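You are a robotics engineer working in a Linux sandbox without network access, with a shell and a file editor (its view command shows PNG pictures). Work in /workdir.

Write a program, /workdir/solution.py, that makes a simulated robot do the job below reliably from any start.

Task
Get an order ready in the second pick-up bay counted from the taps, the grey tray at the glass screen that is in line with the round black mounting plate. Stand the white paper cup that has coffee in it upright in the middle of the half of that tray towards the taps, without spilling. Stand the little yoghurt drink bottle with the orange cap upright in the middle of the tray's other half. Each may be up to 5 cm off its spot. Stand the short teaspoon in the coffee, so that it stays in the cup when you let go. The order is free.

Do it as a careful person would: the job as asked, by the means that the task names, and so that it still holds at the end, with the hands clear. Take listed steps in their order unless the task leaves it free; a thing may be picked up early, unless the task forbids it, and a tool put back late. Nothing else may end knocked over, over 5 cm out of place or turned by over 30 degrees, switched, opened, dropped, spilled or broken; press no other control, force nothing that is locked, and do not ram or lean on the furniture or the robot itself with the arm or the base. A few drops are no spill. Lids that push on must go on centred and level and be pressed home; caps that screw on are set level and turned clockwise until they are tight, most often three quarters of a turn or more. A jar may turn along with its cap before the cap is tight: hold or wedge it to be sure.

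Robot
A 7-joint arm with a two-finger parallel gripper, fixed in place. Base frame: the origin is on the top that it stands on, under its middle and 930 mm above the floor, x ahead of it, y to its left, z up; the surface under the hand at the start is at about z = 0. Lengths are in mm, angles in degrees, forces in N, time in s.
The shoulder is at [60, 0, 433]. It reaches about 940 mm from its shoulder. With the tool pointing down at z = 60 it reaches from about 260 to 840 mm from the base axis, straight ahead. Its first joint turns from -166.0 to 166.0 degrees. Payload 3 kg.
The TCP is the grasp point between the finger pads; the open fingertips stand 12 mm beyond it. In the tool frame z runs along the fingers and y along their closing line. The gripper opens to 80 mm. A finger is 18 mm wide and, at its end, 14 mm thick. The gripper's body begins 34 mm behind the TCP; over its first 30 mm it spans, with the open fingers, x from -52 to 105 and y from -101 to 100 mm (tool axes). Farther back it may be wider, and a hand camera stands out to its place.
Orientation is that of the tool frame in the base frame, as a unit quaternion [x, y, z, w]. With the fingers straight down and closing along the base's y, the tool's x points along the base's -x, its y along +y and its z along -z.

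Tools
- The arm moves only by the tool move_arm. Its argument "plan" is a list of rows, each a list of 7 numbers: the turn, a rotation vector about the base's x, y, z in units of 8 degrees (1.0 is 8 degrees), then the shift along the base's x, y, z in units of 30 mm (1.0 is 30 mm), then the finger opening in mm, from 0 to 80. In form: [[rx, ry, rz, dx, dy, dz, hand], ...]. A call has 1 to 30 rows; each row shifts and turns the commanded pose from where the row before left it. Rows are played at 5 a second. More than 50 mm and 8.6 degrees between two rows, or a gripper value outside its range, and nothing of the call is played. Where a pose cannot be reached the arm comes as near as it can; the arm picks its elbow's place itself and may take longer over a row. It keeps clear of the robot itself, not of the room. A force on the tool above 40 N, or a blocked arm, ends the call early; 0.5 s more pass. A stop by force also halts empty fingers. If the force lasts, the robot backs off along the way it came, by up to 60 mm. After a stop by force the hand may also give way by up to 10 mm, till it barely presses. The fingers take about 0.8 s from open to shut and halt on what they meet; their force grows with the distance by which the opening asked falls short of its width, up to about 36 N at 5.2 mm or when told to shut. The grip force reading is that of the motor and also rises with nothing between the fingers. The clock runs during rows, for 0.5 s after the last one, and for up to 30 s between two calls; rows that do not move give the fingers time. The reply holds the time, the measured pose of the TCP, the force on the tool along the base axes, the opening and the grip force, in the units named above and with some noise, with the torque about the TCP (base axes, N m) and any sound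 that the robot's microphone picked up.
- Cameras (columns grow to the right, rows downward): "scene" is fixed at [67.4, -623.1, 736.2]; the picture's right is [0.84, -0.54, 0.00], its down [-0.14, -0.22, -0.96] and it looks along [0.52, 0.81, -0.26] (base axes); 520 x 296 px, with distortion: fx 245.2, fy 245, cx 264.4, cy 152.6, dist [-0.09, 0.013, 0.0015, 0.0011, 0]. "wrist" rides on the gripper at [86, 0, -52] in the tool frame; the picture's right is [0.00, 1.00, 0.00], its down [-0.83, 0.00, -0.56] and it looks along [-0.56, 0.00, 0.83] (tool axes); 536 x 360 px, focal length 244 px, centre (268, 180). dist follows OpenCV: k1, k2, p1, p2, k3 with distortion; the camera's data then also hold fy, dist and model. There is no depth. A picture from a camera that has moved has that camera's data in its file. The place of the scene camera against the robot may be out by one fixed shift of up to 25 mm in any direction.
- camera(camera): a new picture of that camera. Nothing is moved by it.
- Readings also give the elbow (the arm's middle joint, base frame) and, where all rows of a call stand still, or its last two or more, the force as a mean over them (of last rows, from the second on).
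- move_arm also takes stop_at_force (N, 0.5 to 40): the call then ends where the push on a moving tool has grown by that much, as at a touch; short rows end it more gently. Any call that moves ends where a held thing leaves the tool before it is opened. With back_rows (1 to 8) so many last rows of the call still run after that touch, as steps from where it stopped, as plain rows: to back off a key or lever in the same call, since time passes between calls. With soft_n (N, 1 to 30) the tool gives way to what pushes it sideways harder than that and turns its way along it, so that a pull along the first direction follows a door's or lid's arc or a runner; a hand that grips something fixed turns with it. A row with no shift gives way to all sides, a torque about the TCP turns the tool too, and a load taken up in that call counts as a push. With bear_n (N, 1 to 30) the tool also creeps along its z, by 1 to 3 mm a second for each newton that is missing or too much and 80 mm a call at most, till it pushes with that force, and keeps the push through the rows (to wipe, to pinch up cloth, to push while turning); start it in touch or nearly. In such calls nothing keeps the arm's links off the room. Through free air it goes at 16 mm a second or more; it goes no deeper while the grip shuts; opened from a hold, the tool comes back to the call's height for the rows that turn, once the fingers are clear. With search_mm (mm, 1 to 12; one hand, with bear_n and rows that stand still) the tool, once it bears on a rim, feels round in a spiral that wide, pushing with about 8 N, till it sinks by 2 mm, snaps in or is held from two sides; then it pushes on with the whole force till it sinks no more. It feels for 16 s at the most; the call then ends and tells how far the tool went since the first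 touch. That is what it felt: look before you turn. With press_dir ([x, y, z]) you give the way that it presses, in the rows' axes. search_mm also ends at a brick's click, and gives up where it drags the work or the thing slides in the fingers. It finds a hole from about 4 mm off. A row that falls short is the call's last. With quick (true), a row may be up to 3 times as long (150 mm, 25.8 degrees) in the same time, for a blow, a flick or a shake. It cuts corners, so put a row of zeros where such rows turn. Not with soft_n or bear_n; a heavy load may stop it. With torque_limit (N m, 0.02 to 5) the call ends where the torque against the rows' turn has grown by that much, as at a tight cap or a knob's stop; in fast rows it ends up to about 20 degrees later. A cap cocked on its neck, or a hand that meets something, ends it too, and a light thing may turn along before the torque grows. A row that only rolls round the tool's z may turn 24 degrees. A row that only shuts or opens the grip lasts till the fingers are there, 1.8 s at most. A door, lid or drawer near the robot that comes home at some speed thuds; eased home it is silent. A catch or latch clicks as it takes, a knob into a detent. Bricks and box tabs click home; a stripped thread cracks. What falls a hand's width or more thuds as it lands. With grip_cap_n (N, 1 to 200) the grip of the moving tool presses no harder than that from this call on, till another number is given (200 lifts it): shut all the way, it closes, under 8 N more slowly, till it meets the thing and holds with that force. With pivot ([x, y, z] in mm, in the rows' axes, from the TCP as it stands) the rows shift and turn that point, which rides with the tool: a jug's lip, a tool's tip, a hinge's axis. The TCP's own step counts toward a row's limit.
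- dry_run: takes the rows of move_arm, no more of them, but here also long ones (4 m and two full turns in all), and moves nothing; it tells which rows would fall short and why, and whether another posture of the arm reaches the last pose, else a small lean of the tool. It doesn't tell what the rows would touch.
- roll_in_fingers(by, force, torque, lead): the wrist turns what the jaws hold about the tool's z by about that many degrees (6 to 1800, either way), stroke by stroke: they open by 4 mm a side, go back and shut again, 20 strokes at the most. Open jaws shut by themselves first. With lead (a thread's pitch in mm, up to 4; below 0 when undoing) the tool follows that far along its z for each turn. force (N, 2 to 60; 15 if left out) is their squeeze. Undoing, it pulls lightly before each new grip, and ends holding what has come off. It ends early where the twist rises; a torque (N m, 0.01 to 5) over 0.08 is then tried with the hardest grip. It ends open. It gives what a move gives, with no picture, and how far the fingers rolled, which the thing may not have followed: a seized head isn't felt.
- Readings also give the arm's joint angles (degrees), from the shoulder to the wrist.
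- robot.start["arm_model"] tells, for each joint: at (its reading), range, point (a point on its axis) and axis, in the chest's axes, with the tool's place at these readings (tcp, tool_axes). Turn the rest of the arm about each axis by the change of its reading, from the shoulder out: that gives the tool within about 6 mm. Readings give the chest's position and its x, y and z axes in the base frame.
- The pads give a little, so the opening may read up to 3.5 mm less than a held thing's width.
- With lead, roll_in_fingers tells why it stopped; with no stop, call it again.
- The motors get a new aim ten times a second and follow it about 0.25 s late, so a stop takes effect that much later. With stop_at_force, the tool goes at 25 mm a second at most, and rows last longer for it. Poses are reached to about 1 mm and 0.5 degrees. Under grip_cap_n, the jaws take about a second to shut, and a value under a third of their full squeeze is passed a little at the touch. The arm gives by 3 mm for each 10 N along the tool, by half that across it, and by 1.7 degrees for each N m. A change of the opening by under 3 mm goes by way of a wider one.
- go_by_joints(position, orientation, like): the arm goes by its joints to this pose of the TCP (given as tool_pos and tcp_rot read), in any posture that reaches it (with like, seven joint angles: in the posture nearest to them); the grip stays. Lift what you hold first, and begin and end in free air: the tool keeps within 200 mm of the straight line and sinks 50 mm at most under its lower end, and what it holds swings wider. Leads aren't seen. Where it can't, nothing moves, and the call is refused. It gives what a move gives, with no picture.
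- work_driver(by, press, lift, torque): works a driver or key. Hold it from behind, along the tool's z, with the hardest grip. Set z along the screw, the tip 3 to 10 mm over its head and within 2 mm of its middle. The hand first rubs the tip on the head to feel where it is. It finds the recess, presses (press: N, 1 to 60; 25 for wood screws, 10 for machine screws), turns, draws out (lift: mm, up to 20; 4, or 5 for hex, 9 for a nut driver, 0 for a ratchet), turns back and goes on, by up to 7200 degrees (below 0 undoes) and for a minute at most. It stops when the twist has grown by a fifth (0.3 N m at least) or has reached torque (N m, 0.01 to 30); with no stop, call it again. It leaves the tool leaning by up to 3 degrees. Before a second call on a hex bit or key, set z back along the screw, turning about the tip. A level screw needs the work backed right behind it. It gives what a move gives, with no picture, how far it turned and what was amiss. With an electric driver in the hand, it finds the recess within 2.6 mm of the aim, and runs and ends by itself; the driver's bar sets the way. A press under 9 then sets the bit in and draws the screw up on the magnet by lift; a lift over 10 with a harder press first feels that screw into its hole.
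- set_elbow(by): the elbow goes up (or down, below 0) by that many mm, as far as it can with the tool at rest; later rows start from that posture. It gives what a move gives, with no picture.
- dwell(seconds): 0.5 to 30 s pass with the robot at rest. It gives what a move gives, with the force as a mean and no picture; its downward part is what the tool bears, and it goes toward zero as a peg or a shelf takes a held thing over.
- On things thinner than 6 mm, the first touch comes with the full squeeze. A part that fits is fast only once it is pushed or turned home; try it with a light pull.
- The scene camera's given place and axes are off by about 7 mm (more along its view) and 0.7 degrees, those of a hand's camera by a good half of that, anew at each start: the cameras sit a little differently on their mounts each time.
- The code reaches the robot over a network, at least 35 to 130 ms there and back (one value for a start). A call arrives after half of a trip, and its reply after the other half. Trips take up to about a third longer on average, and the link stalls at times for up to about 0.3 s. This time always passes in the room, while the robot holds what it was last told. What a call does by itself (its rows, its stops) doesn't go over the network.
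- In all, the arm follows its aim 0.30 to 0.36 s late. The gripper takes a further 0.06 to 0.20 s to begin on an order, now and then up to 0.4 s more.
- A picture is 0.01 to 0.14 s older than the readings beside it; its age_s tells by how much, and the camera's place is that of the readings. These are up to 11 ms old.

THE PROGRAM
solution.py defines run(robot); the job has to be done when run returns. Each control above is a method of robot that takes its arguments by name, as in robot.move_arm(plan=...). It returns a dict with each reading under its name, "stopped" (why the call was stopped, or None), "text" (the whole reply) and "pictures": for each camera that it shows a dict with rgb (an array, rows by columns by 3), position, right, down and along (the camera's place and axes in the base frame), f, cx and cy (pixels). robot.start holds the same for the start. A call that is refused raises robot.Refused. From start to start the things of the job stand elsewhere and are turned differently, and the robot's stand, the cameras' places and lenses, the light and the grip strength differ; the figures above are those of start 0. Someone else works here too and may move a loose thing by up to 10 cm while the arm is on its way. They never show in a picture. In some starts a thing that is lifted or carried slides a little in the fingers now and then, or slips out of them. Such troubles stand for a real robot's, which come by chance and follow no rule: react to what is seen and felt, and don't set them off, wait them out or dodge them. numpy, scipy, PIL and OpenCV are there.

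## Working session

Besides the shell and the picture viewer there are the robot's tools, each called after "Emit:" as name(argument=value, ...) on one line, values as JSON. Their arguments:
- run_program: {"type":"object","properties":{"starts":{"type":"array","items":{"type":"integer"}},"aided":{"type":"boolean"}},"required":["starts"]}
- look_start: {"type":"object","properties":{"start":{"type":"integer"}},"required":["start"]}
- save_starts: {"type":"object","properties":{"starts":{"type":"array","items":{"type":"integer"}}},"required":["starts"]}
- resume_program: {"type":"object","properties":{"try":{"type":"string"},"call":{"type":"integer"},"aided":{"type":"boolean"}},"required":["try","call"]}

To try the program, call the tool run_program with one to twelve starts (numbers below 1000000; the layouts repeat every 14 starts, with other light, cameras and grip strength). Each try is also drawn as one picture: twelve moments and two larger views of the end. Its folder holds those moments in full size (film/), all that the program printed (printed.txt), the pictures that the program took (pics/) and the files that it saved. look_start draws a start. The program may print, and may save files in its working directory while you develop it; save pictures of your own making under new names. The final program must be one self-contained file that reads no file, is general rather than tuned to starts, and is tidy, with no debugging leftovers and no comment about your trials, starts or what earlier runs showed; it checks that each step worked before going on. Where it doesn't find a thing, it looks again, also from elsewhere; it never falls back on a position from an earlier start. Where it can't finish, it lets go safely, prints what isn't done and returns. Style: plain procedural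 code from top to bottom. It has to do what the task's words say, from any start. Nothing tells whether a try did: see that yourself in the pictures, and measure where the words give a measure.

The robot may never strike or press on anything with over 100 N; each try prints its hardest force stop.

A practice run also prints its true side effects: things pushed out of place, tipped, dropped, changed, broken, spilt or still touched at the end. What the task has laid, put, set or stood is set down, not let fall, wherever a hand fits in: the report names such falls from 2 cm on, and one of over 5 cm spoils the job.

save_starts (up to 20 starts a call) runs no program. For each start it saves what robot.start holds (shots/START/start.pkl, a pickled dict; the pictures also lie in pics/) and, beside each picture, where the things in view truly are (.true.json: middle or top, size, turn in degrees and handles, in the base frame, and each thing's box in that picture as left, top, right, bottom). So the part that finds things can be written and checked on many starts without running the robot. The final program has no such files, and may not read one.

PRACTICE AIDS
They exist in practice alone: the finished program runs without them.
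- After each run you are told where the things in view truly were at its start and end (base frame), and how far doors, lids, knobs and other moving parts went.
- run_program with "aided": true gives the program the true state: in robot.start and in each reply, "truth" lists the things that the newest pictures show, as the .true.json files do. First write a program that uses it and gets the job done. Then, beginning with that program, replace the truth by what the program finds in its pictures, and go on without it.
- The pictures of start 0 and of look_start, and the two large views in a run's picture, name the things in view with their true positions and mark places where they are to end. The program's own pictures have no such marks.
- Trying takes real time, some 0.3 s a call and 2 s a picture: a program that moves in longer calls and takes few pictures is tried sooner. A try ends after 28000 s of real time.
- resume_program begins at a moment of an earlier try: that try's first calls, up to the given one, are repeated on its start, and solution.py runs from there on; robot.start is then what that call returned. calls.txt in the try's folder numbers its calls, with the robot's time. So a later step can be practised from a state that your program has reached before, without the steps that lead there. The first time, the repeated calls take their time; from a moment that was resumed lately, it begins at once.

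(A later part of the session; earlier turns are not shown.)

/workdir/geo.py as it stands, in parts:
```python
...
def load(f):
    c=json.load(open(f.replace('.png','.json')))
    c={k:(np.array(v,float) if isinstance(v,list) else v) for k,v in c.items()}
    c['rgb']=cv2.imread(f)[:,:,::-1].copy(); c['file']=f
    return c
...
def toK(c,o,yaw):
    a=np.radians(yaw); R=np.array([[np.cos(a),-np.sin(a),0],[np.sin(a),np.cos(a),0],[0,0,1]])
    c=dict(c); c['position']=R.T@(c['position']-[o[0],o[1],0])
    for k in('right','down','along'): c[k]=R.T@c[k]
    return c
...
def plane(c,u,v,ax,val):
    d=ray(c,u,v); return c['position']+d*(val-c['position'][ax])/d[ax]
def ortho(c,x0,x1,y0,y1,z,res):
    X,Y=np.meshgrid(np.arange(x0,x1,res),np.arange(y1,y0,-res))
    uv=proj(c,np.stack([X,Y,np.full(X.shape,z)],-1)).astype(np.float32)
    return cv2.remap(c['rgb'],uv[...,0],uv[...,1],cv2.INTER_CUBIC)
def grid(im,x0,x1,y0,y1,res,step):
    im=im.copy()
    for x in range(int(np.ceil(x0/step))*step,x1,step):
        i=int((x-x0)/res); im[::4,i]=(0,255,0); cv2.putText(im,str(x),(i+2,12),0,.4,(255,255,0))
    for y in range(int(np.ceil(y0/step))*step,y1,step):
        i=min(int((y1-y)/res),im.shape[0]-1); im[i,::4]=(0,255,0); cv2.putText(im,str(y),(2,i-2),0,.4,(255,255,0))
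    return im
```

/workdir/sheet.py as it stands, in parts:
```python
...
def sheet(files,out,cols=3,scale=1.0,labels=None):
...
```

```bash
cd /workdir; cat t_coarse.py; cat truths.py; cat sheet.py; cat crop.py; cat e6.py
```

```text
import pickle,glob,json,time,cv2,numpy as np
from geo import proj
L=json.load(open('layouts.json'))
BAYS=(-536,0,535)
def edges():
    E=[]
    for b in BAYS:
        E+=[((b-135,-82),(b+135,-82),4,1),((b-135,55),(b-135,-82),4,1),((b+135,-82),(b+135,55),4,1),((b+98,-63),(b-98,-63),4,.7),((b-98,-47),(b+98,-47),4,.7)]
    c=[(592,-560),(728,-560),(728,-196),(592,-196)]
    E+=[(c[i],c[(i+1)%4],15,.7) for i in range(4)]
    E+=[((-800,27),(780,27),172,.5)]
    return E
def coarse(c,res=6,half=1100):
    g=np.arange(-half,half,res); X,Y=np.meshgrid(g+400,g)
    lum=np.log(c['rgb'].max(2).astype(np.float32)+15)
    ok=np.ones(lum.shape,np.float32); 
    cv2.fillPoly(ok,[np.array([(0,360),(105,250),(185,250),(185,320),(120,360)]),np.array([(536,360),(431,250),(351,250),(351,320),(416,360)])],0)
    G={}
    for z in (4,15,172):
        uv=proj(c,np.stack([X,Y,np.full(X.shape,z)],-1)).astype(np.float32)
        o=cv2.remap(cv2.GaussianBlur(lum,(0,0),1.2),uv[...,0],uv[...,1],cv2.INTER_LINEAR); m=cv2.erode(cv2.remap(ok,uv[...,0],uv[...,1],cv2.INTER_NEAREST),np.ones((5,5)))
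        gx,gy=cv2.Sobel(o,5,1,0)/8,cv2.Sobel(o,5,0,1)/8; n=m/(np.hypot(gx,gy)+.08)
        G[z]=[cv2.GaussianBlur(a*n,(0,0),1.) for a in(gx,gy)]
    P=[];N=[];Z=[]
    for a,b,z,w in edges():
        a,b=np.array(a,float),np.array(b,float); l=np.linalg.norm(b-a); n=int(l/25); d=(b-a)/l
        for t in (np.arange(n)+.5)/n: P.append(a+t*(b-a)); N.append(w*np.array([-d[1],d[0]])); Z.append(z)
    P,N=np.array(P),np.array(N)
    out=[]; pad=300
    Gp={z:[np.pad(a,pad) for a in G[z]] for z in G}; n=len(g)
    for yaw in np.arange(-180,180,1.5):
        a=np.radians(yaw); R=np.array([[np.cos(a),-np.sin(a)],[np.sin(a),np.cos(a)]])
        o=R@[-100,650]; w=70
        i0=np.round((P@R.T+o-[400,0]+half)/res).astype(int)+pad-w; Nr=N@R.T
        s=np.zeros((2*w,2*w),np.float32)
        for (i,j),nn,z in zip(i0,Nr,Z): s+=nn[0]*Gp[z][0][j:j+2*w,i:i+2*w]+nn[1]*Gp[z][1][j:j+2*w,i:i+2*w]
        j,i=np.unravel_index(s.argmax(),s.shape); best=o+(np.array([i,j])-w)*res; top=s.max()
        s[max(0,j-10):j+10,max(0,i-10):i+10]=0
        j,i=np.unravel_index(s.argmax(),s.shape)
        out+=[(top,yaw,*best),(s.max(),yaw,*(o+(np.array([i,j])-w)*res))]
    return np.array(sorted(out,reverse=True))
for f in sorted(glob.glob('shots/*/start.pkl'),key=lambda f:int(f.split('/')[1])%14):
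    s=int(f.split('/')[1]); l=L[str(s%14)]; c=pickle.load(open(f,'rb'))['pictures']['wrist']; t=time.time()
    o=coarse(c); b=o[0]; far=o[(abs(o[:,1]-b[1])>8)|(np.linalg.norm(o[:,2:]-b[2:],axis=1)>90)][0]
    print(s%14,s,'%.0f/%.0f'%(b[0],far[0]),'err',b[1]-l['yaw'],(b[2:]-l['o']).round(),'%.1fs'%(time.time()-t),end=' | ')
import json,glob,numpy as np
np.set_printoptions(precision=0,suppress=True)
L={}
for f in sorted(glob.glob('shots/*/pics/000_scene.true.json'),key=lambda f:int(f.split('/')[1])%14):
    T=json.load(open(f))['things']; s=int(f.split('/')[1])
    b=[t for t in T if 'pick-up' in t['name']]
    if not b: continue
    b=b[0]; a=np.radians(b['yaw']-180); R=np.array([[np.cos(a),-np.sin(a)],[np.sin(a),np.cos(a)]])
    K=lambda p:R.T@(np.array(p[:2])-b['top'][:2])
    l=L.setdefault(s%14,dict(starts=[],o=b['top'][:2],yaw=b['yaw']-180,base=K([0,0]).tolist()))
    l['starts'].append(s)
    for t in T:
        for n,k in(('large paper cup','cup'),('yoghurt drink','bottle'),('teaspoon','spoon')):
            if t['name']==n and t['tilt']<90:
                l[k]=K(t['centre']).tolist()+[t['centre'][2]]
                if k=='spoon': l['spoon_yaw']=t['yaw']-b['yaw']+180; l['spoon_tilt']=t['tilt']
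        if t['name'] not in('large paper cup','yoghurt drink','teaspoon','lid','second pick-up bay'):
            L.setdefault('other',{})[t['name']+str((K(t['centre'])/10).round())+str(t['centre'][2])]=(K(t['centre']),t.get('size'),t.get('foot_top_z'))
for k,v in L.pop('other').items(): print(k,v)
json.dump(L,open('layouts.json','w'))
for k,l in L.items(): print(k,l['starts'],'yaw',l['yaw'],*[f"{n} {np.array(l[n])}" for n in('base','cup','bottle','spoon','spoon_yaw','spoon_tilt') if n in l])
import sys,cv2,numpy as np
def sheet(files,out,cols=3,scale=1.0,labels=None):
    ims=[]
    for i,f in enumerate(files):
        im=cv2.imread(f) if isinstance(f,str) else f
        im=cv2.resize(im,None,fx=scale,fy=scale,interpolation=cv2.INTER_CUBIC)
        lab=labels[i] if labels else (f[-34:] if isinstance(f,str) else str(i))
        cv2.putText(im,lab,(3,14),0,0.45,(0,255,255),1)
        ims.append(im)
    h=max(i.shape[0] for i in ims);w=max(i.shape[1] for i in ims)
    rows=(len(ims)+cols-1)//cols
    S=np.zeros((rows*h,cols*w,3),np.uint8)
    for k,im in enumerate(ims):
        S[k//cols*h:k//cols*h+im.shape[0],k%cols*w:k%cols*w+im.shape[1]]=im
    cv2.imwrite(out,S)
if __name__=='__main__':
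    sheet(sys.argv[4:],sys.argv[1],int(sys.argv[2]),float(sys.argv[3]))
import cv2,numpy as np
def crop(f,x0,y0,x1,y1,s,step=10,gamma=.75):
    im=cv2.imread(f) if isinstance(f,str) else f
    im=(255*(im[y0:y1,x0:x1]/255)**gamma).astype(np.uint8)
    im=cv2.resize(im,None,fx=s,fy=s,interpolation=cv2.INTER_CUBIC)
    if step:
      for x in range((x0+step-1)//step*step,x1,step):
        i=int((x-x0+.5)*s); im[::6,i]=(0,255,0); cv2.putText(im,str(x),(i+1,10),0,.35,(0,255,255))
      for y in range((y0+step-1)//step*step,y1,step):
        i=int((y-y0+.5)*s); im[i,::6]=(0,255,0); cv2.putText(im,str(y),(1,i-1),0,.35,(0,255,255))
    return im
def run(robot):
    begin(robot); setK()
    for p,h,pt in [([250,-220,330],60,0),([-110,-170,280],110,-10),([60,-140,250],90,-20),([230,-150,270],60,-10),([440,-130,270],40,0),([150,-160,260],150,-10)]:
        gk(p,tool(h,pt)); grip(80,1); showk(); shot()
```

View /workdir/start0/pics/000_scene.png

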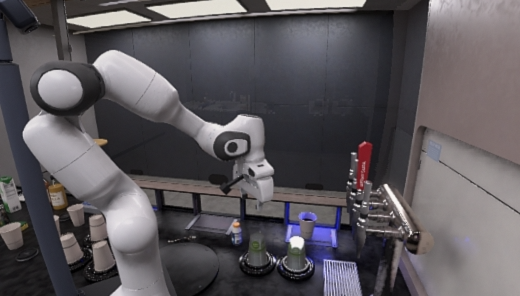

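View /workdir/start0/pics/000_wrist.png

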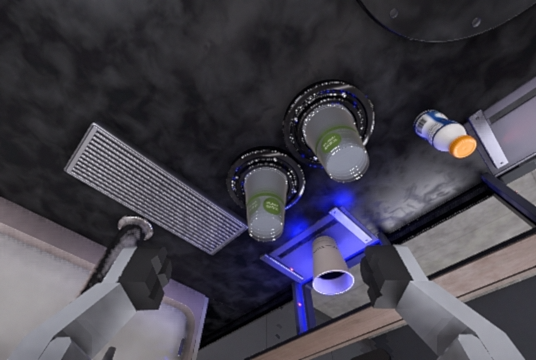

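```bash
cd /workdir; cat > t_starts.py <<'E'
import pickle,glob,json,numpy as np
np.set_printoptions(precision=0,suppress=True,linewidth=200)
L=json.load(open('layouts.json'))
for f in sorted(glob.glob('shots/*/start.pkl'),key=lambda f:(int(f.split('/')[1])%14,int(f.split('/')[1]))):
    s=int(f.split('/')[1]); l=L[str(s%14)]; d=pickle.load(open(f,'rb'))
    a=np.radians(l['yaw']); R=np.array([[np.cos(a),-np.sin(a)],[np.sin(a),np.cos(a)]])
    p=np.array(d['tool_pos']); c=d['pictures']['scene']
    print(s%14,s,p,'K',R.T@(p[:2]-l['o']),'scam',R.T@(np.array(c['position'][:2])-l['o']),int(c['position'][2]),(R.T@np.array(c['along'][:2])*100), int(c['f']), int(d['pictures']['wrist']['f']))
E
python3 t_starts.py; python3 -c "
import pickle
d=pickle.load(open('/workdir/shots/94/start.pkl','rb'))
print({k:v for k,v in d.items() if k not in('pictures','text')})
print({k:(v if k!='rgb' else v.shape) for k,v in d['pictures']['scene'].items()})
"
```

```text
0 0 [422.   1. 375.] K [ 326. -396.] scam [  517. -1088.] 736 [-20.  94.] 245 244
0 14 [438. 116. 427.] K [ 256. -303.] scam [-371. -190.] 565 [73. 32.] 244 244
0 28 [482. -50. 336.] K [ 405. -389.] scam [-368. -203.] 566 [81. -8.] 225 244
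0 42 [476. -91. 392.] K [ 430. -423.] scam [ 422. -981.] 577 [13. 96.] 248 244
0 56 [529.  32. 429.] K [ 380. -298.] scam [-268. -294.] 563 [65. 38.] 213 244
0 70 [252. 403. 334.] K [ -78. -232.] scam [ 526. -872.] 722 [-36.  64.] 280 244
0 84 [216. 367. 433.] K [ -77. -283.] scam [-377. -208.] 718 [ 56. -25.] 218 244
1 1 [ 400. -243.  403.] K [ -32. -241.] scam [ 273. -192.] 712 [-12. -20.] 197 244
1 15 [ 288. -278.  365.] K [  71. -295.] scam [ 492. -206.] 714 [-33. -17.] 223 244
1 29 [ 446. -190.  348.] K [-102. -245.] scam [ 487. -203.] 715 [-47.  -7.] 208 244
2 2 [292. 379. 391.] K [  66. -220.] scam [-277. -196.] 716 [57. 12.] 232 244
2 16 [218. 435. 395.] K [ -25. -233.] scam [-283. -202.] 713 [41. -6.] 236 244
2 30 [438. 138. 349.] K [ 340. -288.] scam [ 612. -878.] 728 [-77.  44.] 206 244
3 3 [ 51. 414. 377.] K [-227. -366.] scam [-285. -302.] 710 [12. 13.] 236 244
3 17 [538.  11. 332.] K [ 401. -307.] scam [ 538. -864.] 567 [-0. 87.] 264 244
3 31 [273. 344. 333.] K [ -21. -258.] scam [-374. -193.] 558 [63. 21.] 263 244
4 4 [384. 122. 376.] K [ 214. -338.] scam [-373. -194.] 719 [66. 20.] 256 244
4 18 [333. 301. 387.] K [  52. -247.] scam [-369. -200.] 562 [78.  1.] 270 244
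4 32 [428. 166. 356.] K [ 214. -275.] scam [ 522. -867.] 731 [-48.  80.] 248 244
5 5 [453. -87. 400.] K [ 460. -436.] scam [-218. -306.] 558 [65. -0.] 197 244
5 19 [484. -34. 342.] K [ 444. -377.] scam [-222. -289.] 561 [53. 50.] 214 244
5 33 [367. 257. 425.] K [ 156. -254.] scam [-326. -213.] 560 [ 59. -39.] 197 244
6 6 [508. -15. 416.] K [ 399. -347.] scam [-374. -209.] 560 [ 65. -26.] 197 244
6 20 [366. 236. 354.] K [ 121. -270.] scam [-377. -198.] 715 [54.  6.] 239 244
7 7 [107. 393. 401.] K [  26. -241.] scam [-176.  -92.] 718 [61. 23.] 234 244
7 21 [483.  44. 368.] K [ 539. -222.] scam [ -70. -199.] 557 [59. 22.] 197 244
8 8 [451. 138. 372.] K [ 250. -278.] scam [-371. -195.] 561 [73. 15.] 229 244
8 22 [430. -90. 350.] K [ 397. -455.] scam [-379. -209.] 716 [ 49. -28.] 222 244
8 36 [247. 337. 332.] K [ -34. -282.] scam [-382. -207.] 713 [ 40. -20.] 254 244
8 50 [389. 168. 396.] K [ 185. -302.] scam [-373. -212.] 561 [ 67. -34.] 226 244
8 64 [323. 337. 335.] K [  19. -228.] scam [-382. -207.] 713 [ 39. -22.] 263 244
8 78 [185. 501. 339.] K [-194. -210.] scam [ 767. -843.] 728 [-13.  88.] 258 244
9 9 [470. 119. 421.] K [ -40. -225.] scam [-549. -275.] 569 [67. 60.] 231 244
9 23 [ 298. -276.  405.] K [ 355. -397.] scam [-394. -300.] 564 [ 80. -15.] 238 244
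9 37 [ 417. -247.  361.] K [ 326. -278.] scam [-550. -309.] 721 [ 63. -42.] 244 244
9 51 [527. 178. 383.] K [ -99. -168.] scam [-550. -312.] 564 [ 63. -51.] 197 244
9 65 [ 444. -194.  322.] K [ 273. -251.] scam [-553. -304.] 717 [ 53. -29.] 235 244
9 79 [ 247. -301.  403.] K [ 380. -448.] scam [-397. -280.] 566 [72. 45.] 245 244
9 93 [ 421. -241.  395.] K [ 320. -274.] scam [-405. -310.] 718 [ 47. -44.] 199 244
9 107 [516. 183. 366.] K [-104. -179.] scam [-406. -277.] 559 [45. 53.] 245 244
9 121 [ 457. -162.  383.] K [ 241. -238.] scam [-545. -279.] 730 [78. 48.] 226 244
9 135 [ 400. -259.  333.] K [ 338. -295.] scam [-394. -295.] 564 [82.  1.] 265 244
9 149 [504.  20. 415.] K [  59. -191.] scam [-408. -270.] 565 [38. 74.] 207 244
9 163 [444. 139. 394.] K [ -60. -251.] scam [ 563. -628.] 720 [-48.  52.] 280 244
10 10 [190. 416. 360.] K [ 169. -267.] scam [ -83. -202.] 713 [39. -6.] 245 244
10 24 [299. 382. 330.] K [ 270. -213.] scam [ 33. -89.] 712 [ 25. -29.] 241 244
10 38 [301. 316. 331.] K [ 318. -259.] scam [ -82. -204.] 713 [ 40. -13.] 245 244
10 52 [298. 270. 387.] K [ 348. -293.] scam [ -80. -185.] 558 [46. 45.] 197 244
10 66 [324. 383. 377.] K [ 287. -195.] scam [ 35. -93.] 555 [ 31. -40.] 197 244
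10 80 [423. 122. 378.] K [ 542. -310.] scam [ -77. -198.] 716 [56.  5.] 242 244
10 94 [557. -52. 430.] K [ 760. -338.] scam [ -77. -204.] 556 [ 54. -13.] 197 244
10 108 [327. 230. 387.] K [ 397. -301.] scam [ -82. -206.] 713 [ 41. -17.] 210 244
10 122 [492. 250. 345.] K [ 500. -171.] scam [  25. -309.] 553 [42. -8.] 197 244
10 136 [409. 284. 395.] K [ 417. -205.] scam [ -78. -199.] 715 [52.  2.] 236 244
10 150 [473. 300. 343.] K [ 451. -149.] scam [ -79. -206.] 555 [ 49. -18.] 197 244
10 164 [293. 424. 376.] K [ 236. -189.] scam [ 40. -72.] 555 [47. 25.] 197 244
11 11 [386. 351. 356.] K [  53. -174.] scam [-370. -197.] 562 [76. 11.] 247 244
11 25 [483. -43. 330.] K [ 401. -384.] scam [-374. -184.] 564 [65. 49.] 222 244
12 12 [451. -19. 324.] K [ 361. -390.] scam [-369. -191.] 564 [78. 28.] 236 244
12 26 [277. 292. 418.] K [  18. -293.] scam [-374. -182.] 725 [63. 54.] 251 244
13 13 [ 301. -380.  325.] K [ 509. -394.] scam [-495. -289.] 563 [78. 18.] 270 244
13 27 [ 323. -344.  422.] K [ 473. -372.] scam [-495. -290.] 723 [79. 16.] 268 244
13 41 [490.  47. 407.] K [  82. -205.] scam [-498. -281.] 563 [68. 42.] 235 244
13 55 [ 341. -326.  379.] K [ 455. -354.] scam [-499. -274.] 570 [66. 63.] 237 244
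13 69 [485.  21. 328.] K [ 108. -210.] scam [ 615. -292.] 713 [-42.   8.] 232 244
13 83 [498.   6. 356.] K [ 123. -197.] scam [-492. -476.] 567 [88. -2.] 229 244
{'stopped': None, 'time_s': 0.0, 'tool_pos': [556.8, -52.5, 429.9], 'tcp_rot': [0.0, 1.0, 0.0, 0.0], 'ft_force': [-0.1, 0.0, 0.2], 'wrist_torque': [0.0, 0.0, -0.02], 'finger_gap': 80.1, 'grasp_force': 0.0, 'joint angles': [-5.0, -8.0, -0.9, 128.0, -0.2, 60.0, -5.9], 'elbow': [98.0, -5.2, 759.6], 'chest position': [0.3, -0.0, 433.1], 'chest axes': [[1.0, 0.0, 0.0], [0.0, 1.0, 0.0], [0.0, 0.0, 1.0]], 'arm_model': {'at': [-5.04, -7.99, -0.93, 127.96, -0.15, 60.03, -5.89], 'range': [[-164.0, 164.0], [-99.0, 99.0], [-164.0, 164.0], [6.0, 174.0], [-164.0, 164.0], [-33.0, 179.0], [-209.0, 119.0]], 'point': [[60.0, 0.0, 0.0], [60.0, 0.0, 0.0], [16.3, 3.9, 313.0], [97.5, -4.7, 324.4], [469.4, -43.2, 204.0], [469.4, -43.2, 204.0], [556.9, -52.3, 97.0]], 'axis': [[0.0, 0.0, 1.0], [0.0879, 0.9961, 0.0], [-0.1384, 0.0122, 0.9903], [0.1039, 0.9946, 0.0023], [0.8617, -0.0889, -0.4996], [0.1026, 0.9947, 0.0], [0.0, 0.0, -1.0]], 'slides': [False, False, False, False, False, False, False], 'tcp': [556.9, -52.3, -3.0], 'tool_axes': [[-1.0, -0.0001, 0.0], [-0.0001, 1.0, 0.0], [0.0, 0.0, -1.0]]}}
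{'position': array([ 59.6, 634.2, 556. ]), 'right': array([-0.8546, -0.5193,  0.    ]), 'down': array([-0.4308,  0.7089, -0.5585]), 'along': array([ 0.2901, -0.4773, -0.8295]), 'f': 197.4, 'cx': 264.4, 'cy': 152.6, 'fy': 197.2, 'dist': array([-0.09  ,  0.013 ,  0.0015,  0.0011,  0.    ]), 'model': 'radial', 'age_s': 0.029, 'rgb': (296, 520, 3)}
```

```bash
cd /workdir; python3 sheet.py tmp/a.png 2 1.5 shots/94/pics/000_scene.png shots/94/pics/000_wrist.png shots/10/pics/000_scene.png shots/10/pics/000_wrist.png
```

```text
(no output)
```

View /workdir/tmp/a.png

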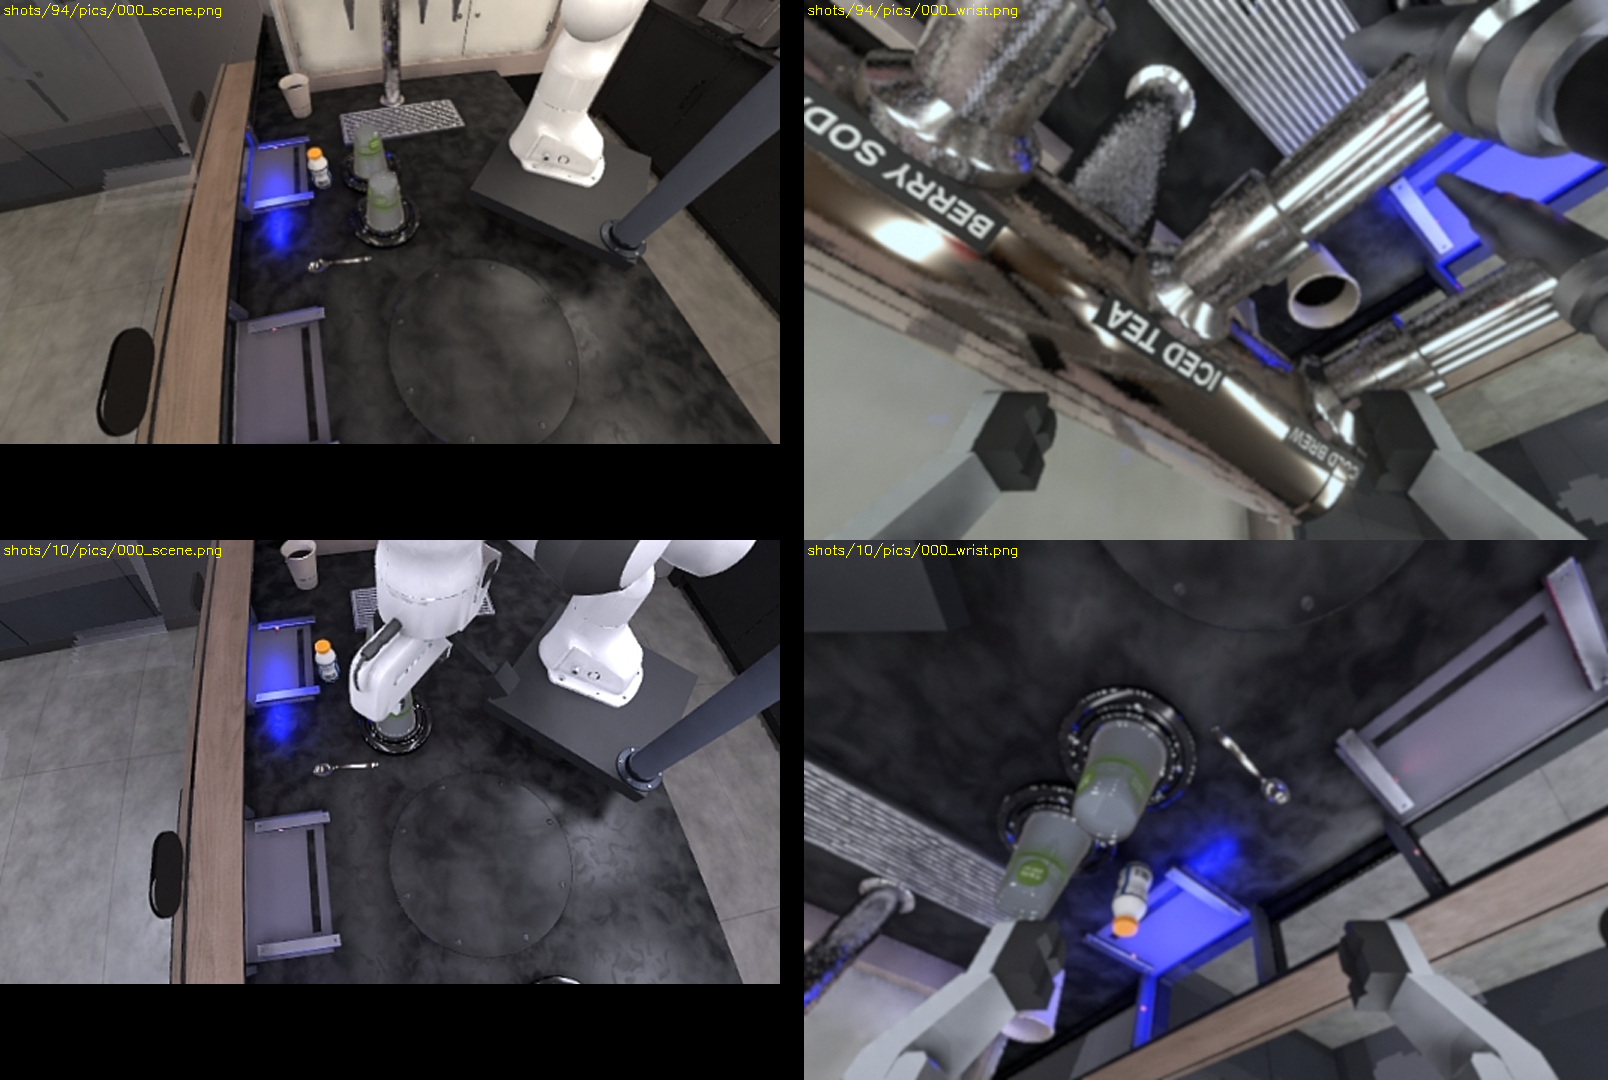

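```bash
cd /workdir; cat > data.py <<'E'
import pickle,json,numpy as np,cv2
L=json.load(open('/workdir/layouts.json'))
RUNS=(70,15,16,18,33,20,7,36,149,26,41)
def survey(s):
    return [p for r,p,t in pickle.load(open(f'/workdir/runs/013_start{s}/log.pkl','rb'))]
def start(s):
    return pickle.load(open(f'/workdir/shots/{s}/start.pkl','rb'))
E
python3 -c "
from data import *
from sheet import sheet
import glob
sheet([p['rgb'][:,:,::-1].copy() for p in survey(33)],'tmp/a.png',3,1.15)
z=set()
for f in glob.glob('shots/*/start.pkl'):
    d=pickle.load(open(f,'rb')); z.add(round(d['chest position'][2]))
print(z)
z=set()
for f in glob.glob('shots/*/pics/000_scene.true.json'):
    for t in json.load(open(f))['things']:
        if 'pick-up' in t['name']: z.add(round(t['top'][2]))
print(z, t)
"
```

```text
{433}
{4} {'name': 'second hatch shutter', 'centre': [533.0, 573.0, 79.0], 'moves': 'slides', 'axis': [0.0, 0.0, -1.0], 'now': 0.0, 'shut_open': [0.0, 158.0], 'box': [113, 168, 161, 193]}
```

View /workdir/tmp/a.png

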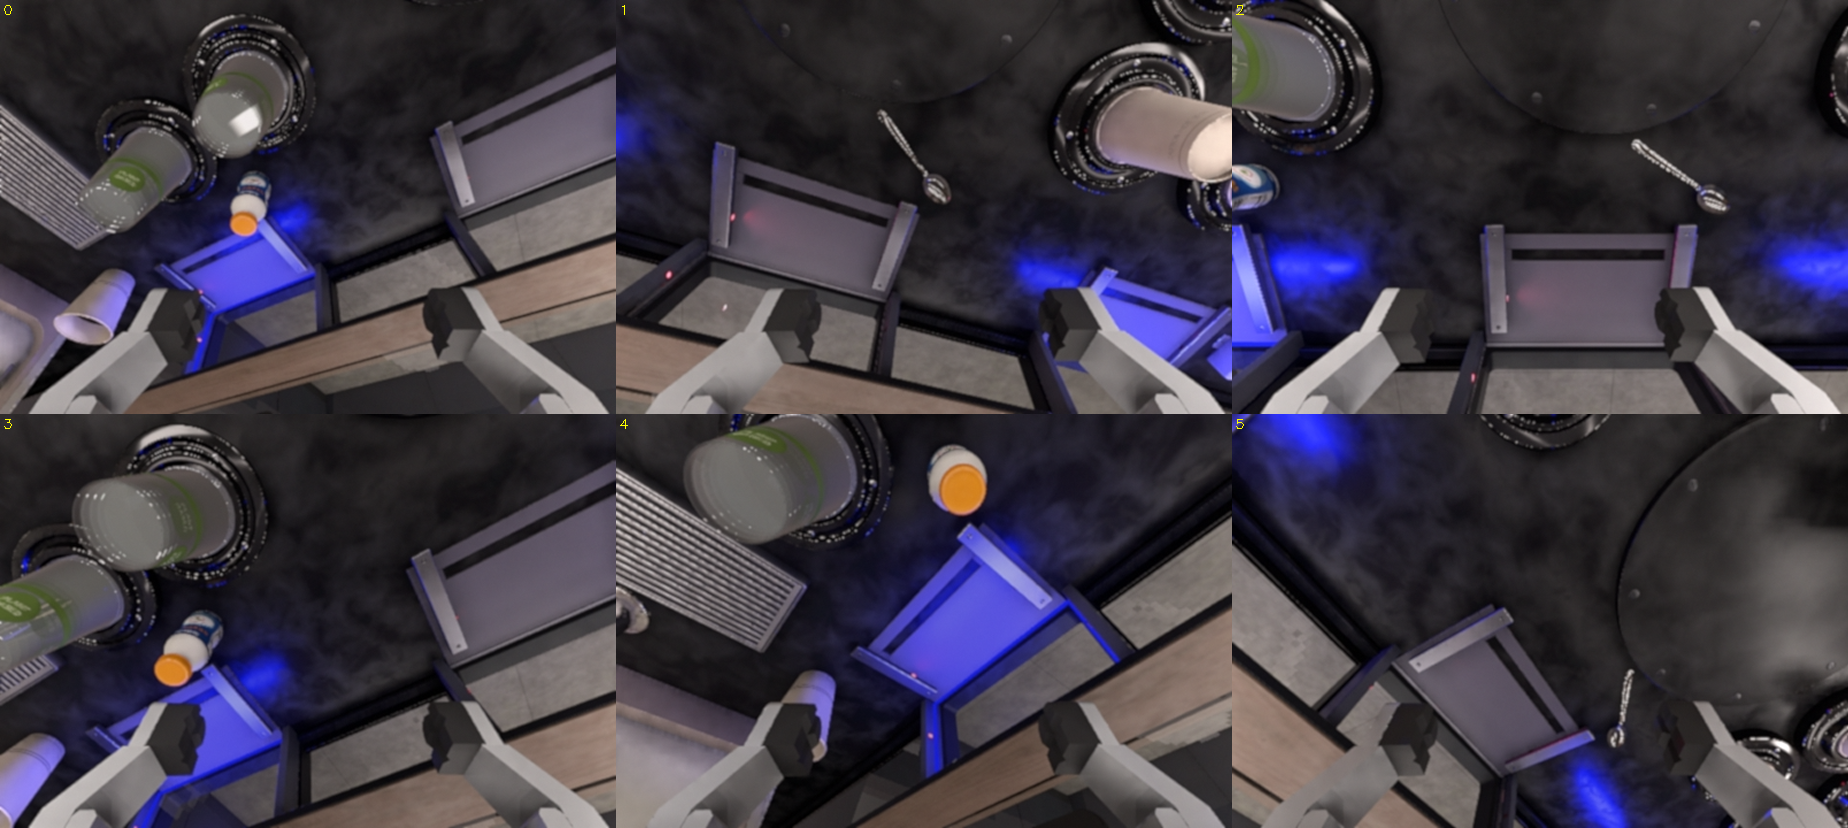

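```bash
cd /workdir; mkdir -p src; cat > t_edges.py <<'E'
from data import *
from geo import *
from sheet import sheet
ims=[]
for s,i in((33,2),(33,5),(18,1),(20,0)):
    l=L[str(s%14)]; p=survey(s)[i]; c=toK({k:(np.array(v) if k in('position','right','down','along') else v) for k,v in p.items()},l['o'],l['yaw'])
    for z in(4,20):
        o=ortho(c,-170,170,-120,110,z,.75)[:,:,::-1]; o=(255*(o/255)**.7).astype(np.uint8)
        ims.append(grid(o,-170,170,-120,110,.75,50))
sheet(ims,'tmp/a.png',4,1)
E
python3 t_edges.py
```

```text
(no output)
```

View /workdir/tmp/a.png

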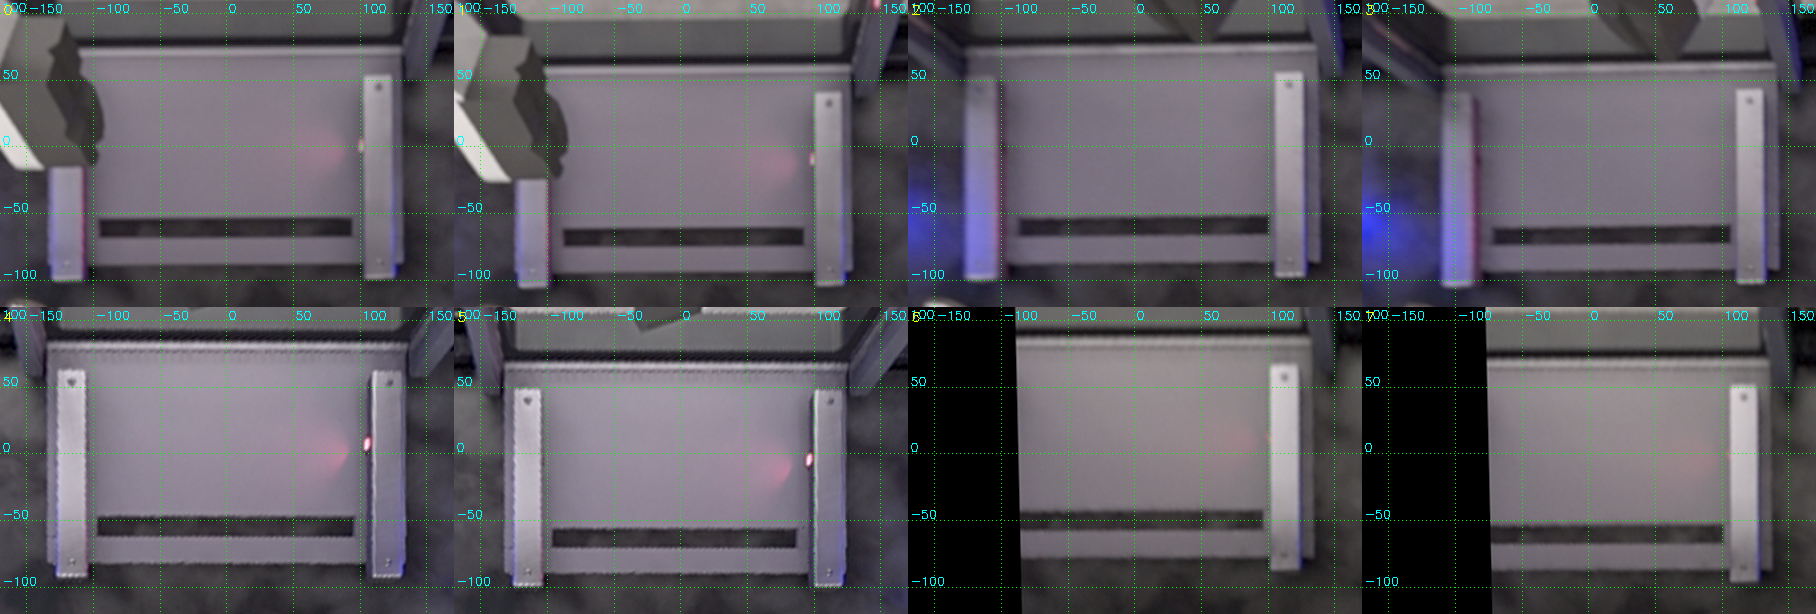

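```bash
cd /workdir; cat > src/a_head.py <<'E'
"""Get an order ready in the second pick-up bay: coffee, yoghurt drink and teaspoon.

Lengths are in mm. Places are given in the kiosk's frame, which the program finds in its
pictures: the origin is on the counter under the middle of the grey tray, x runs along the
glass screen towards the taps, y towards the glass and z up.
"""
from types import SimpleNamespace

import cv2
import numpy as np
from scipy.optimize import least_squares
from scipy.spatial.transform import Rotation

UP = np.array([0.0, 0.0, 1.0])
S = SimpleNamespace()  # what the robot knows at present


class Trouble(Exception):
    """A step did not work out."""


# ---------------------------------------------------------------- geometry

def unit(v):
    v = np.asarray(v, float)
    return v / np.maximum(np.linalg.norm(v, axis=-1, keepdims=True), 1e-9)


def level(degrees):
    """Level unit vectors in the given compass directions."""
    a = np.radians(degrees)
    return np.stack([np.cos(a), np.sin(a), 0 * a], -1)


def turn(axis, degrees):
    return Rotation.from_euler(axis, degrees, degrees=True).as_matrix()


def tool_axes(heading, pitch=0.0):
    """The hand camera looks towards heading; a pitch above 0 swings the fingers that way."""
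    return turn("z", heading) @ turn("y", -pitch) @ np.diag([-1.0, 1.0, -1.0])


def to_kiosk(position, axes, kiosk=None):
    x, y, yaw = S.kiosk if kiosk is None else kiosk
    back = turn("z", -yaw)
    return back @ (np.asarray(position) - [x, y, 0]), back @ axes


def to_base(position, axes):
    forth = turn("z", S.kiosk[2])
    return forth @ position + [S.kiosk[0], S.kiosk[1], 0], forth @ axes


def tool_pose():
    return to_kiosk(S.reply["tool_pos"], Rotation.from_quat(S.reply["tcp_rot"]).as_matrix())

E
cat > src/b_camera.py <<'E'

# ---------------------------------------------------------------- pictures

def prepare(picture, wrist):
    """A picture with its log brightness and a mask of what the fingers leave in view."""
    rgb = np.asarray(picture["rgb"], np.float32)
    shot = SimpleNamespace(
        rgb=rgb, wrist=wrist, light=np.log(rgb.max(2) + 15), clear=np.ones(rgb.shape[:2], np.float32),
        eye=np.array(picture["position"], float), dist=picture.get("dist"),
        axes=np.array([picture["right"], picture["down"], picture["along"]], float).T,
        focal=np.array([picture["f"], picture.get("fy", picture["f"])]),
        centre=np.array([picture["cx"], picture["cy"]], float))
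    if wrist:
        position, axes = tool_pose()
        inner = S.reply["finger_gap"] / 2 - 2
        for side in (-1, 1):
            corners = np.array([(x, side * (inner + y), z) for x in (-13, 13)
                                for y, z in ((0, 15), (20, 15), (0, -32), (34, -32))])
            outline = cv2.convexHull(project(shot, position + corners @ axes.T).astype(np.int32))
            cv2.fillConvexPoly(shot.clear, outline, 0)
    return shot


def snap(camera="wrist"):
    return prepare(S.robot.camera(camera=camera)["pictures"][camera], camera == "wrist")


def camera_pose(shot, kiosk=None, mount=None):
    """The camera's place and axes, with the measured error of the hand camera's mount taken out."""
    eye, axes = shot.eye, shot.axes
    if shot.wrist:
        mount = S.mount if mount is None else mount
        eye, axes = eye + axes @ mount[:3], axes @ Rotation.from_rotvec(np.radians(mount[3:])).as_matrix()
    return to_kiosk(eye, axes, kiosk)


def project(shot, points, kiosk=None, mount=None):
    eye, axes = camera_pose(shot, kiosk, mount)
    local = (points - eye) @ axes
    flat = local[..., :2] / np.maximum(local[..., 2:], 1e-3)
    if shot.dist is not None:
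        r2 = np.minimum((flat ** 2).sum(-1, keepdims=True), 9)
        flat = flat * (1 + shot.dist[0] * r2 + shot.dist[1] * r2 ** 2)
    return np.where(local[..., 2:] > 1e-3, np.clip(shot.centre + shot.focal * flat, -9e3, 9e3), -9e3)


def back_project(shot, pixel, height):
    """Where the hand camera's ray through a pixel meets a level plane."""
    eye, axes = camera_pose(shot)
    ray = axes @ np.append((pixel - shot.centre) / shot.focal, 1)
    return eye + ray * (height - eye[2]) / min(ray[2], -1e-3)


def sample(image, pixels):
    """The image's values at an array of pixel places; 0 outside."""
    flat = pixels.reshape(-1, 2).astype(np.float32)
    padded = np.vstack([flat, np.zeros((-len(flat) % 1024 + 1024, 2), np.float32)]).reshape(-1, 1024, 2)
    values = cv2.remap(image, padded, None, cv2.INTER_LINEAR).reshape(-1, *image.shape[2:])
    return values[:len(flat)].reshape(pixels.shape[:-1] + image.shape[2:])


def plane_grid(low, high, step, height):
    x, y = np.meshgrid(np.arange(low[0], high[0], step), np.arange(low[1], high[1], step))
    return np.stack([x, y, np.full(x.shape, float(height))], -1)


def seek_edges(shot, image, points, inward, reach, least):
    """Near each point, the edge where the image grows brighter along inward.

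    Gives the edges' pixel places, their normals and which of them were seen."""
    pixels = project(shot, points)
    tangent = unit(project(shot, points + np.cross(UP, inward)) - pixels)
    normal = tangent[:, ::-1] * [1, -1]
    normal *= np.sign(((project(shot, points + inward) - pixels) * normal).sum(1, keepdims=True))
    offsets = np.arange(-reach - 1, reach + 1.01, 0.5)
    line = pixels[:, None] + offsets[:, None] * normal[:, None]
    profile = sum(sample(image, line + k * tangent[:, None]) for k in (-1, 0, 1)) / 3
    slope = profile[:, 2:] - profile[:, :-2]
    offsets = offsets[1:-1]
    k = 1 + (slope * np.exp(-0.5 * (offsets / reach) ** 2))[:, 1:-1].argmax(1)
    before, peak, after = (slope[np.arange(len(k)), k + i] for i in (-1, 0, 1))
    shift = offsets[k] + np.clip(0.25 * (after - before) / np.maximum(2 * peak - before - after, 1e-6), -1, 1)
    in_view = sample(shot.clear, line).min(1) > 0.99
    return pixels + shift[:, None] * normal, normal, in_view & (peak > least), in_view

E
cat > src/c_kiosk.py <<'E'

# ---------------------------------------------------------------- finding the kiosk

BAYS = (535.0, 0.0, -535.5)  # counted from the taps; the outer two are lit blue
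TRAY_TOP = 4.0


def kiosk_edges(spacing):
    """Points along the kiosk's marked edges, and the directions to their bright sides."""
    edges = [((592, -560), (728, -560), 15), ((728, -560), (728, -196), 15),  # drip tray
             ((728, -196), (592, -196), 15), ((592, -196), (592, -560), 15),
             ((-800, 27), (780, 27), 172)]  # ledge
    for bay in BAYS:
        tray = [((-98, -82), (98, -82), 4), ((98, 80), (-98, 80), 8),  # front and back
                ((90, -63), (-90, -63), 4), ((-90, -47), (90, -47), 4),  # slot
                ((96, -52), (96, -58), 4), ((-96, -58), (-96, -52), 4),
                ((133, -75), (133, 50), 4), ((-133, 50), (-133, -75), 4)]  # sides
        edges += [((a[0] + bay, a[1]), (b[0] + bay, b[1]), z) for a, b, z in tray]
    points, inward = [], []
    for a, b, z in edges:
        a, b = np.append(a, z), np.append(b, z)
        count = max(round(np.linalg.norm(b - a) / spacing), 1)
        points += [a + (k + 0.5) / count * (b - a) for k in range(count)]
        inward += [np.cross(UP, unit(b - a))] * count
    return np.array(points), np.array(inward)


def top_view_features(shots, height, half, step):
    """Edge directions and blueness on a level plane round the robot, seen from above."""
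    ground = plane_grid((-half, -half), (half, half), step, height)
    total, count = 0, 0
    for shot in shots:
        pixels = project(shot, ground, kiosk=np.zeros(3))
        seen = cv2.erode(sample(shot.clear, pixels), np.ones((5, 5)))
        light = sample(cv2.GaussianBlur(shot.light, (0, 0), 1.0), pixels)
        gx, gy = cv2.Sobel(light, cv2.CV_32F, 1, 0) / 8, cv2.Sobel(light, cv2.CV_32F, 0, 1) / 8
        rgb = sample(shot.rgb, pixels)
        blue = np.clip((rgb[..., 2] - rgb[..., :2].max(-1)) / (rgb[..., 2] + 40) * 4 - 0.6, 0, 1)
        size = np.hypot(gx, gy) + 0.08
        total, count = total + np.stack([gx / size * seen, gy / size * seen, blue * seen]), count + seen
    return [cv2.GaussianBlur(layer / np.maximum(count, 1) ** 0.5, (0, 0), 1.0) for layer in total]


def match_kiosk(shots):
    """The kiosk's rough pose that suits the pictures best, its score and the best rival's score."""
    half, step, window = 2400, 6, 75
    points, inward = kiosk_edges(25)
    weights = inward * np.where(points[:, 2:] > 10, 0.6, 1.0)
    patches = np.array([(bay + x, y, TRAY_TOP) for bay in BAYS for x in (-70, 0, 70) for y in (-20, 30)])
    points = np.vstack([points, patches])
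    weights = np.vstack([weights, np.outer(np.where(patches[:, 0] ** 2 > 1e4, 0.8, -2.0), UP)])
    layers = np.digitize(points[:, 2], (10, 100))
    groups = [[shot for shot in shots if shot.wrist == wrist] for wrist in (True, False)]
    features = [[top_view_features(group, z, half, step) for z in (4, 15, 172)] for group in groups]
    found = []
    for yaw in np.arange(-180, 180, 1.5):
        spin = turn("z", yaw)
        middle = (spin @ [-100, 650, 0])[:2]
        cells = np.round(((points @ spin.T)[:, :2] + middle + half) / step).astype(int) - window
        scores = np.zeros((2, 2 * window, 2 * window), np.float32)
        for (i, j), weight, layer in zip(cells, weights @ spin.T, layers):
            for k in np.flatnonzero(abs(weight) > 0.05):
                for score, feature in zip(scores, features):
                    score += float(weight[k]) * feature[layer][k][j:j + 2 * window, i:i + 2 * window]
        score = scores[0] + cv2.dilate(scores[1], np.ones((11, 11)))
        for _ in range(2):
            j, i = np.unravel_index(score.argmax(), score.shape)
            found.append((score[j, i], *(middle + (np.array([i, j]) - window) * step), yaw))
            score[max(j - 15, 0):j + 15, max(i - 15, 0):i + 15] = 0
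    found = np.array(sorted(found, reverse=True))
    apart = (abs((found[:, 3] - found[0, 3] + 180) % 360 - 180) > 8) | (np.hypot(*(found - found[0])[:, 1:3].T) > 120)
    return found[0, 1:], found[0, 0], found[apart][0, 0]


def fit_kiosk(shots):
    """Refine the kiosk's pose and the hand camera's mount; gives the share of edges that fit."""
    points, inward = kiosk_edges(10)
    slack = np.array([3.0, 3.0, 3.0, 0.35, 0.35, 0.35])
    for reach in (12, 8, 5, 3, 2):
        edges = [seek_edges(shot, shot.light, points, inward, reach, 0.08) for shot in shots]

        def misfit(x):
            errors = [((project(shot, points[seen], x[:3], x[3:]) - pixels[seen]) * normal[seen]).sum(1)
                      for shot, (pixels, normal, seen, _) in zip(shots, edges)]
            return np.concatenate(errors + [np.tile(x[3:] / slack, 30) * 0.25])

        fit = least_squares(misfit, np.append(S.kiosk, S.mount), loss="cauchy", f_scale=reach / 4, x_scale="jac",
                            max_nfev=15)
        S.kiosk, S.mount = fit.x[:3], fit.x[3:]
    return (abs(fit.fun[:-30 * 6]) < 1.2).sum() / max(sum(edge[3].sum() for edge in edges), 100)

E
cat > build.py <<'E'
import glob
def build(out='/workdir/solution.py',extra=None):
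    t=''.join(open(f).read() for f in sorted(glob.glob('/workdir/src/*.py')))
    t=t.rstrip()+'\n'
    if extra: t+='\n\n'+open(extra).read()
    open(out,'w').write(t)
if __name__=='__main__':
    import sys
    build(extra=sys.argv[1] if len(sys.argv)>1 else None)
E
cat > off.py <<'E'
# offline helpers
import build; build.build('/workdir/tmp/sol.py')
import sys; sys.path.insert(0,'/workdir/tmp')
import sol
from sol import *
from data import *
from sheet import sheet
import time,glob
np.set_printoptions(precision=1,suppress=True,linewidth=170)
def truek(s):
    l=L[str(s%14)]; return np.array(l['o']+[l['yaw']])
def startshots(s):
    d=start(s); S.reply=d; S.kiosk=np.zeros(3); S.mount=np.zeros(6)
    return [prepare(d['pictures']['wrist'],True),prepare(d['pictures']['scene'],False)]
def logshots(f):
    out=[]; S.kiosk=np.zeros(3); S.mount=np.zeros(6)
    for r,p,t in pickle.load(open(f,'rb')):
        S.reply=r; out.append(prepare(p,'dist' not in p))
    return out
def surveyshots(s): return logshots(f'/workdir/runs/013_start{s}/log.pkl')
def bgr(sh): return np.ascontiguousarray(sh.rgb[:,:,::-1].astype(np.uint8))
STARTS=sorted([int(f.split('/')[-2]) for f in glob.glob('/workdir/shots/*/start.pkl')],key=lambda s:(s%14,s))
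E
cat > t1.py <<'E'
from off import *
for s in STARTS:
    sh=startshots(s); t=time.time(); k,a,b=match_kiosk(sh); e=k-truek(s)
    print(s,'%.0f/%.0f'%(a,b),'%.0f'%np.hypot(*e[:2]),'%.1f'%e[2],end=' | ',flush=True)
print(time.time()-t)
E
python3 t1.py
```

```text
0 97/52 7 0.0 | 14 122/65 2 0.0 | 28 93/52 2 0.0 | 42 95/52 4 0.0 | 56 109/64 12 0.0 | 70 106/65 7 1.5 | 84 96/59 2 0.0 | 1 91/65 2 0.0 | 15 107/61 5 0.0 | 29 97/68 2 0.0 | 2 81/55 10 0.0 | 16 86/59 7 0.0 | 30 107/63 2 0.0 | 3 116/72 8 0.0 | 17 93/44 4 0.0 | 31 98/68 4 0.0 | 4 100/43 15 0.0 | 18 113/58 7 0.0 | 32 129/68 8 0.0 | 5 86/47 20 1.5 | 19 101/53 13 1.5 | 33 126/64 11 0.0 | 6 94/48 10 0.0 | 20 78/47 7 0.0 | 7 94/51 3 0.0 | 21 85/47 5 0.0 | 8 116/53 4 0.0 | 22 84/38 2 0.0 | 36 86/46 4 0.0 | 50 123/54 2 0.0 | 64 92/56 4 0.0 | 78 97/77 8 0.0 | 9 119/43 4 0.0 | 23 95/36 9 0.0 | 37 94/37 4 0.0 | 51 90/42 4 0.0 | 65 95/35 4 0.0 | 79 100/41 4 0.0 | 93 94/39 4 0.0 | 107 92/40 4 0.0 | 121 99/38 9 0.0 | 135 88/41 9 0.0 | 149 122/53 4 0.0 | 163 106/47 9 0.0 | 10 102/61 9 0.0 | 24 88/41 4 0.0 | 38 75/37 3 0.0 | 52 92/49 3 0.0 | 66 85/41 8 0.0 | 80 80/40 8 0.0 | 94 60/40 6 -1.5 | 108 102/49 6 0.0 | 122 87/42 10 0.0 | 136 94/42 10 0.0 | 150 98/41 4 0.0 | 164 87/45 4 0.0 | 11 102/59 4 0.0 | 25 97/44 22 -1.5 | 12 87/44 7 0.0 | 26 84/46 12 0.0 | 13 107/51 8 1.5 | 27 109/40 3 0.0 | 41 111/50 8 0.0 | 55 99/48 3 0.0 | 69 103/41 3 0.0 | 83 83/39 3 0.0 | 2.3259739875793457
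```

```bash
cd /workdir; cat > t2.py <<'E'
from off import *
res={}
for s in RUNS:
    sh=surveyshots(s); S.kiosk=truek(s)+[8,-9,1.0]; S.mount=np.zeros(6); t=time.time()
    q=fit_kiosk(sh); e=S.kiosk-truek(s); e[:2]=(turn('z',-S.kiosk[2])@[e[0],e[1],0])[:2]
    print(s,'%.2f'%q,e[:2],'%.2f'%e[2],S.mount[:3],(S.mount[3:]*10),'%.1fs'%(time.time()-t))
    res[s]=(S.kiosk,S.mount)
    if s==33:
        P,I=kiosk_edges(10); ims=[]
        for x in sh:
            px,n,seen,iv=seek_edges(x,x.light,P,I,2,.08); im=cv2.resize((bgr(x)*(0.6+.4*x.clear[...,None])).astype(np.uint8),None,fx=2,fy=2)
            for p,a,b in zip(project(x,P),seen,iv):
                if b: cv2.circle(im,tuple(np.round(p*2+.5).astype(int)),1,(0,255,0) if a else (0,0,255),-1)
            ims.append(im)
        sheet([ims[i] for i in(0,1,4,5)],'tmp/a.png',2,.9)
pickle.dump(res,open('tmp/fits.pkl','wb'))
E
python3 t2.py
```

```text
70 0.84 [1.3 1.8] -0.08 [-2.2 -1.5 -3. ] [-4.9  1.6  1.4] 0.2s
15 0.81 [1.8 2.1] -0.09 [ 1.4  0.2 -5.9] [-4.5  1.8 -2.4] 0.2s
16 0.78 [0.6 2.1] -0.04 [-3.4  2.8 -7.9] [-0.7  0.8  2.2] 0.2s
18 0.79 [2.1 2.1] -0.05 [-4.7  1.8  1. ] [ 1.9  2.2 -0.2] 0.2s
33 0.66 [1.5 1.8] 0.00 [-3.5  4.7 -1.3] [-4.   2.6  3.6] 0.2s
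20 0.64 [ 4.8 -1.9] 0.22 [-3.  -2.7 -7.7] [ 4.1  0.9 -0.7] 0.2s
7 0.75 [1.2 2. ] -0.04 [-3.9  1.4 -4.2] [-0.3  3.8 -0.8] 0.2s
36 0.69 [1.2 1.9] 0.02 [-2.8  4.3 -7.3] [1.1 1.8 3.6] 0.2s
149 0.78 [1.5 1.4] -0.01 [ 1.6  2.6 -2.9] [ 1.5  0.4 -0.4] 0.2s
26 0.73 [1.3 1.9] -0.01 [-1.1  3.3 -2.1] [-1.4 -0.5 -4.7] 0.2s
41 0.80 [1.4 2.2] -0.00 [-4.   2.2  2.8] [ 4.3  2.5 -1.7] 0.2s
```

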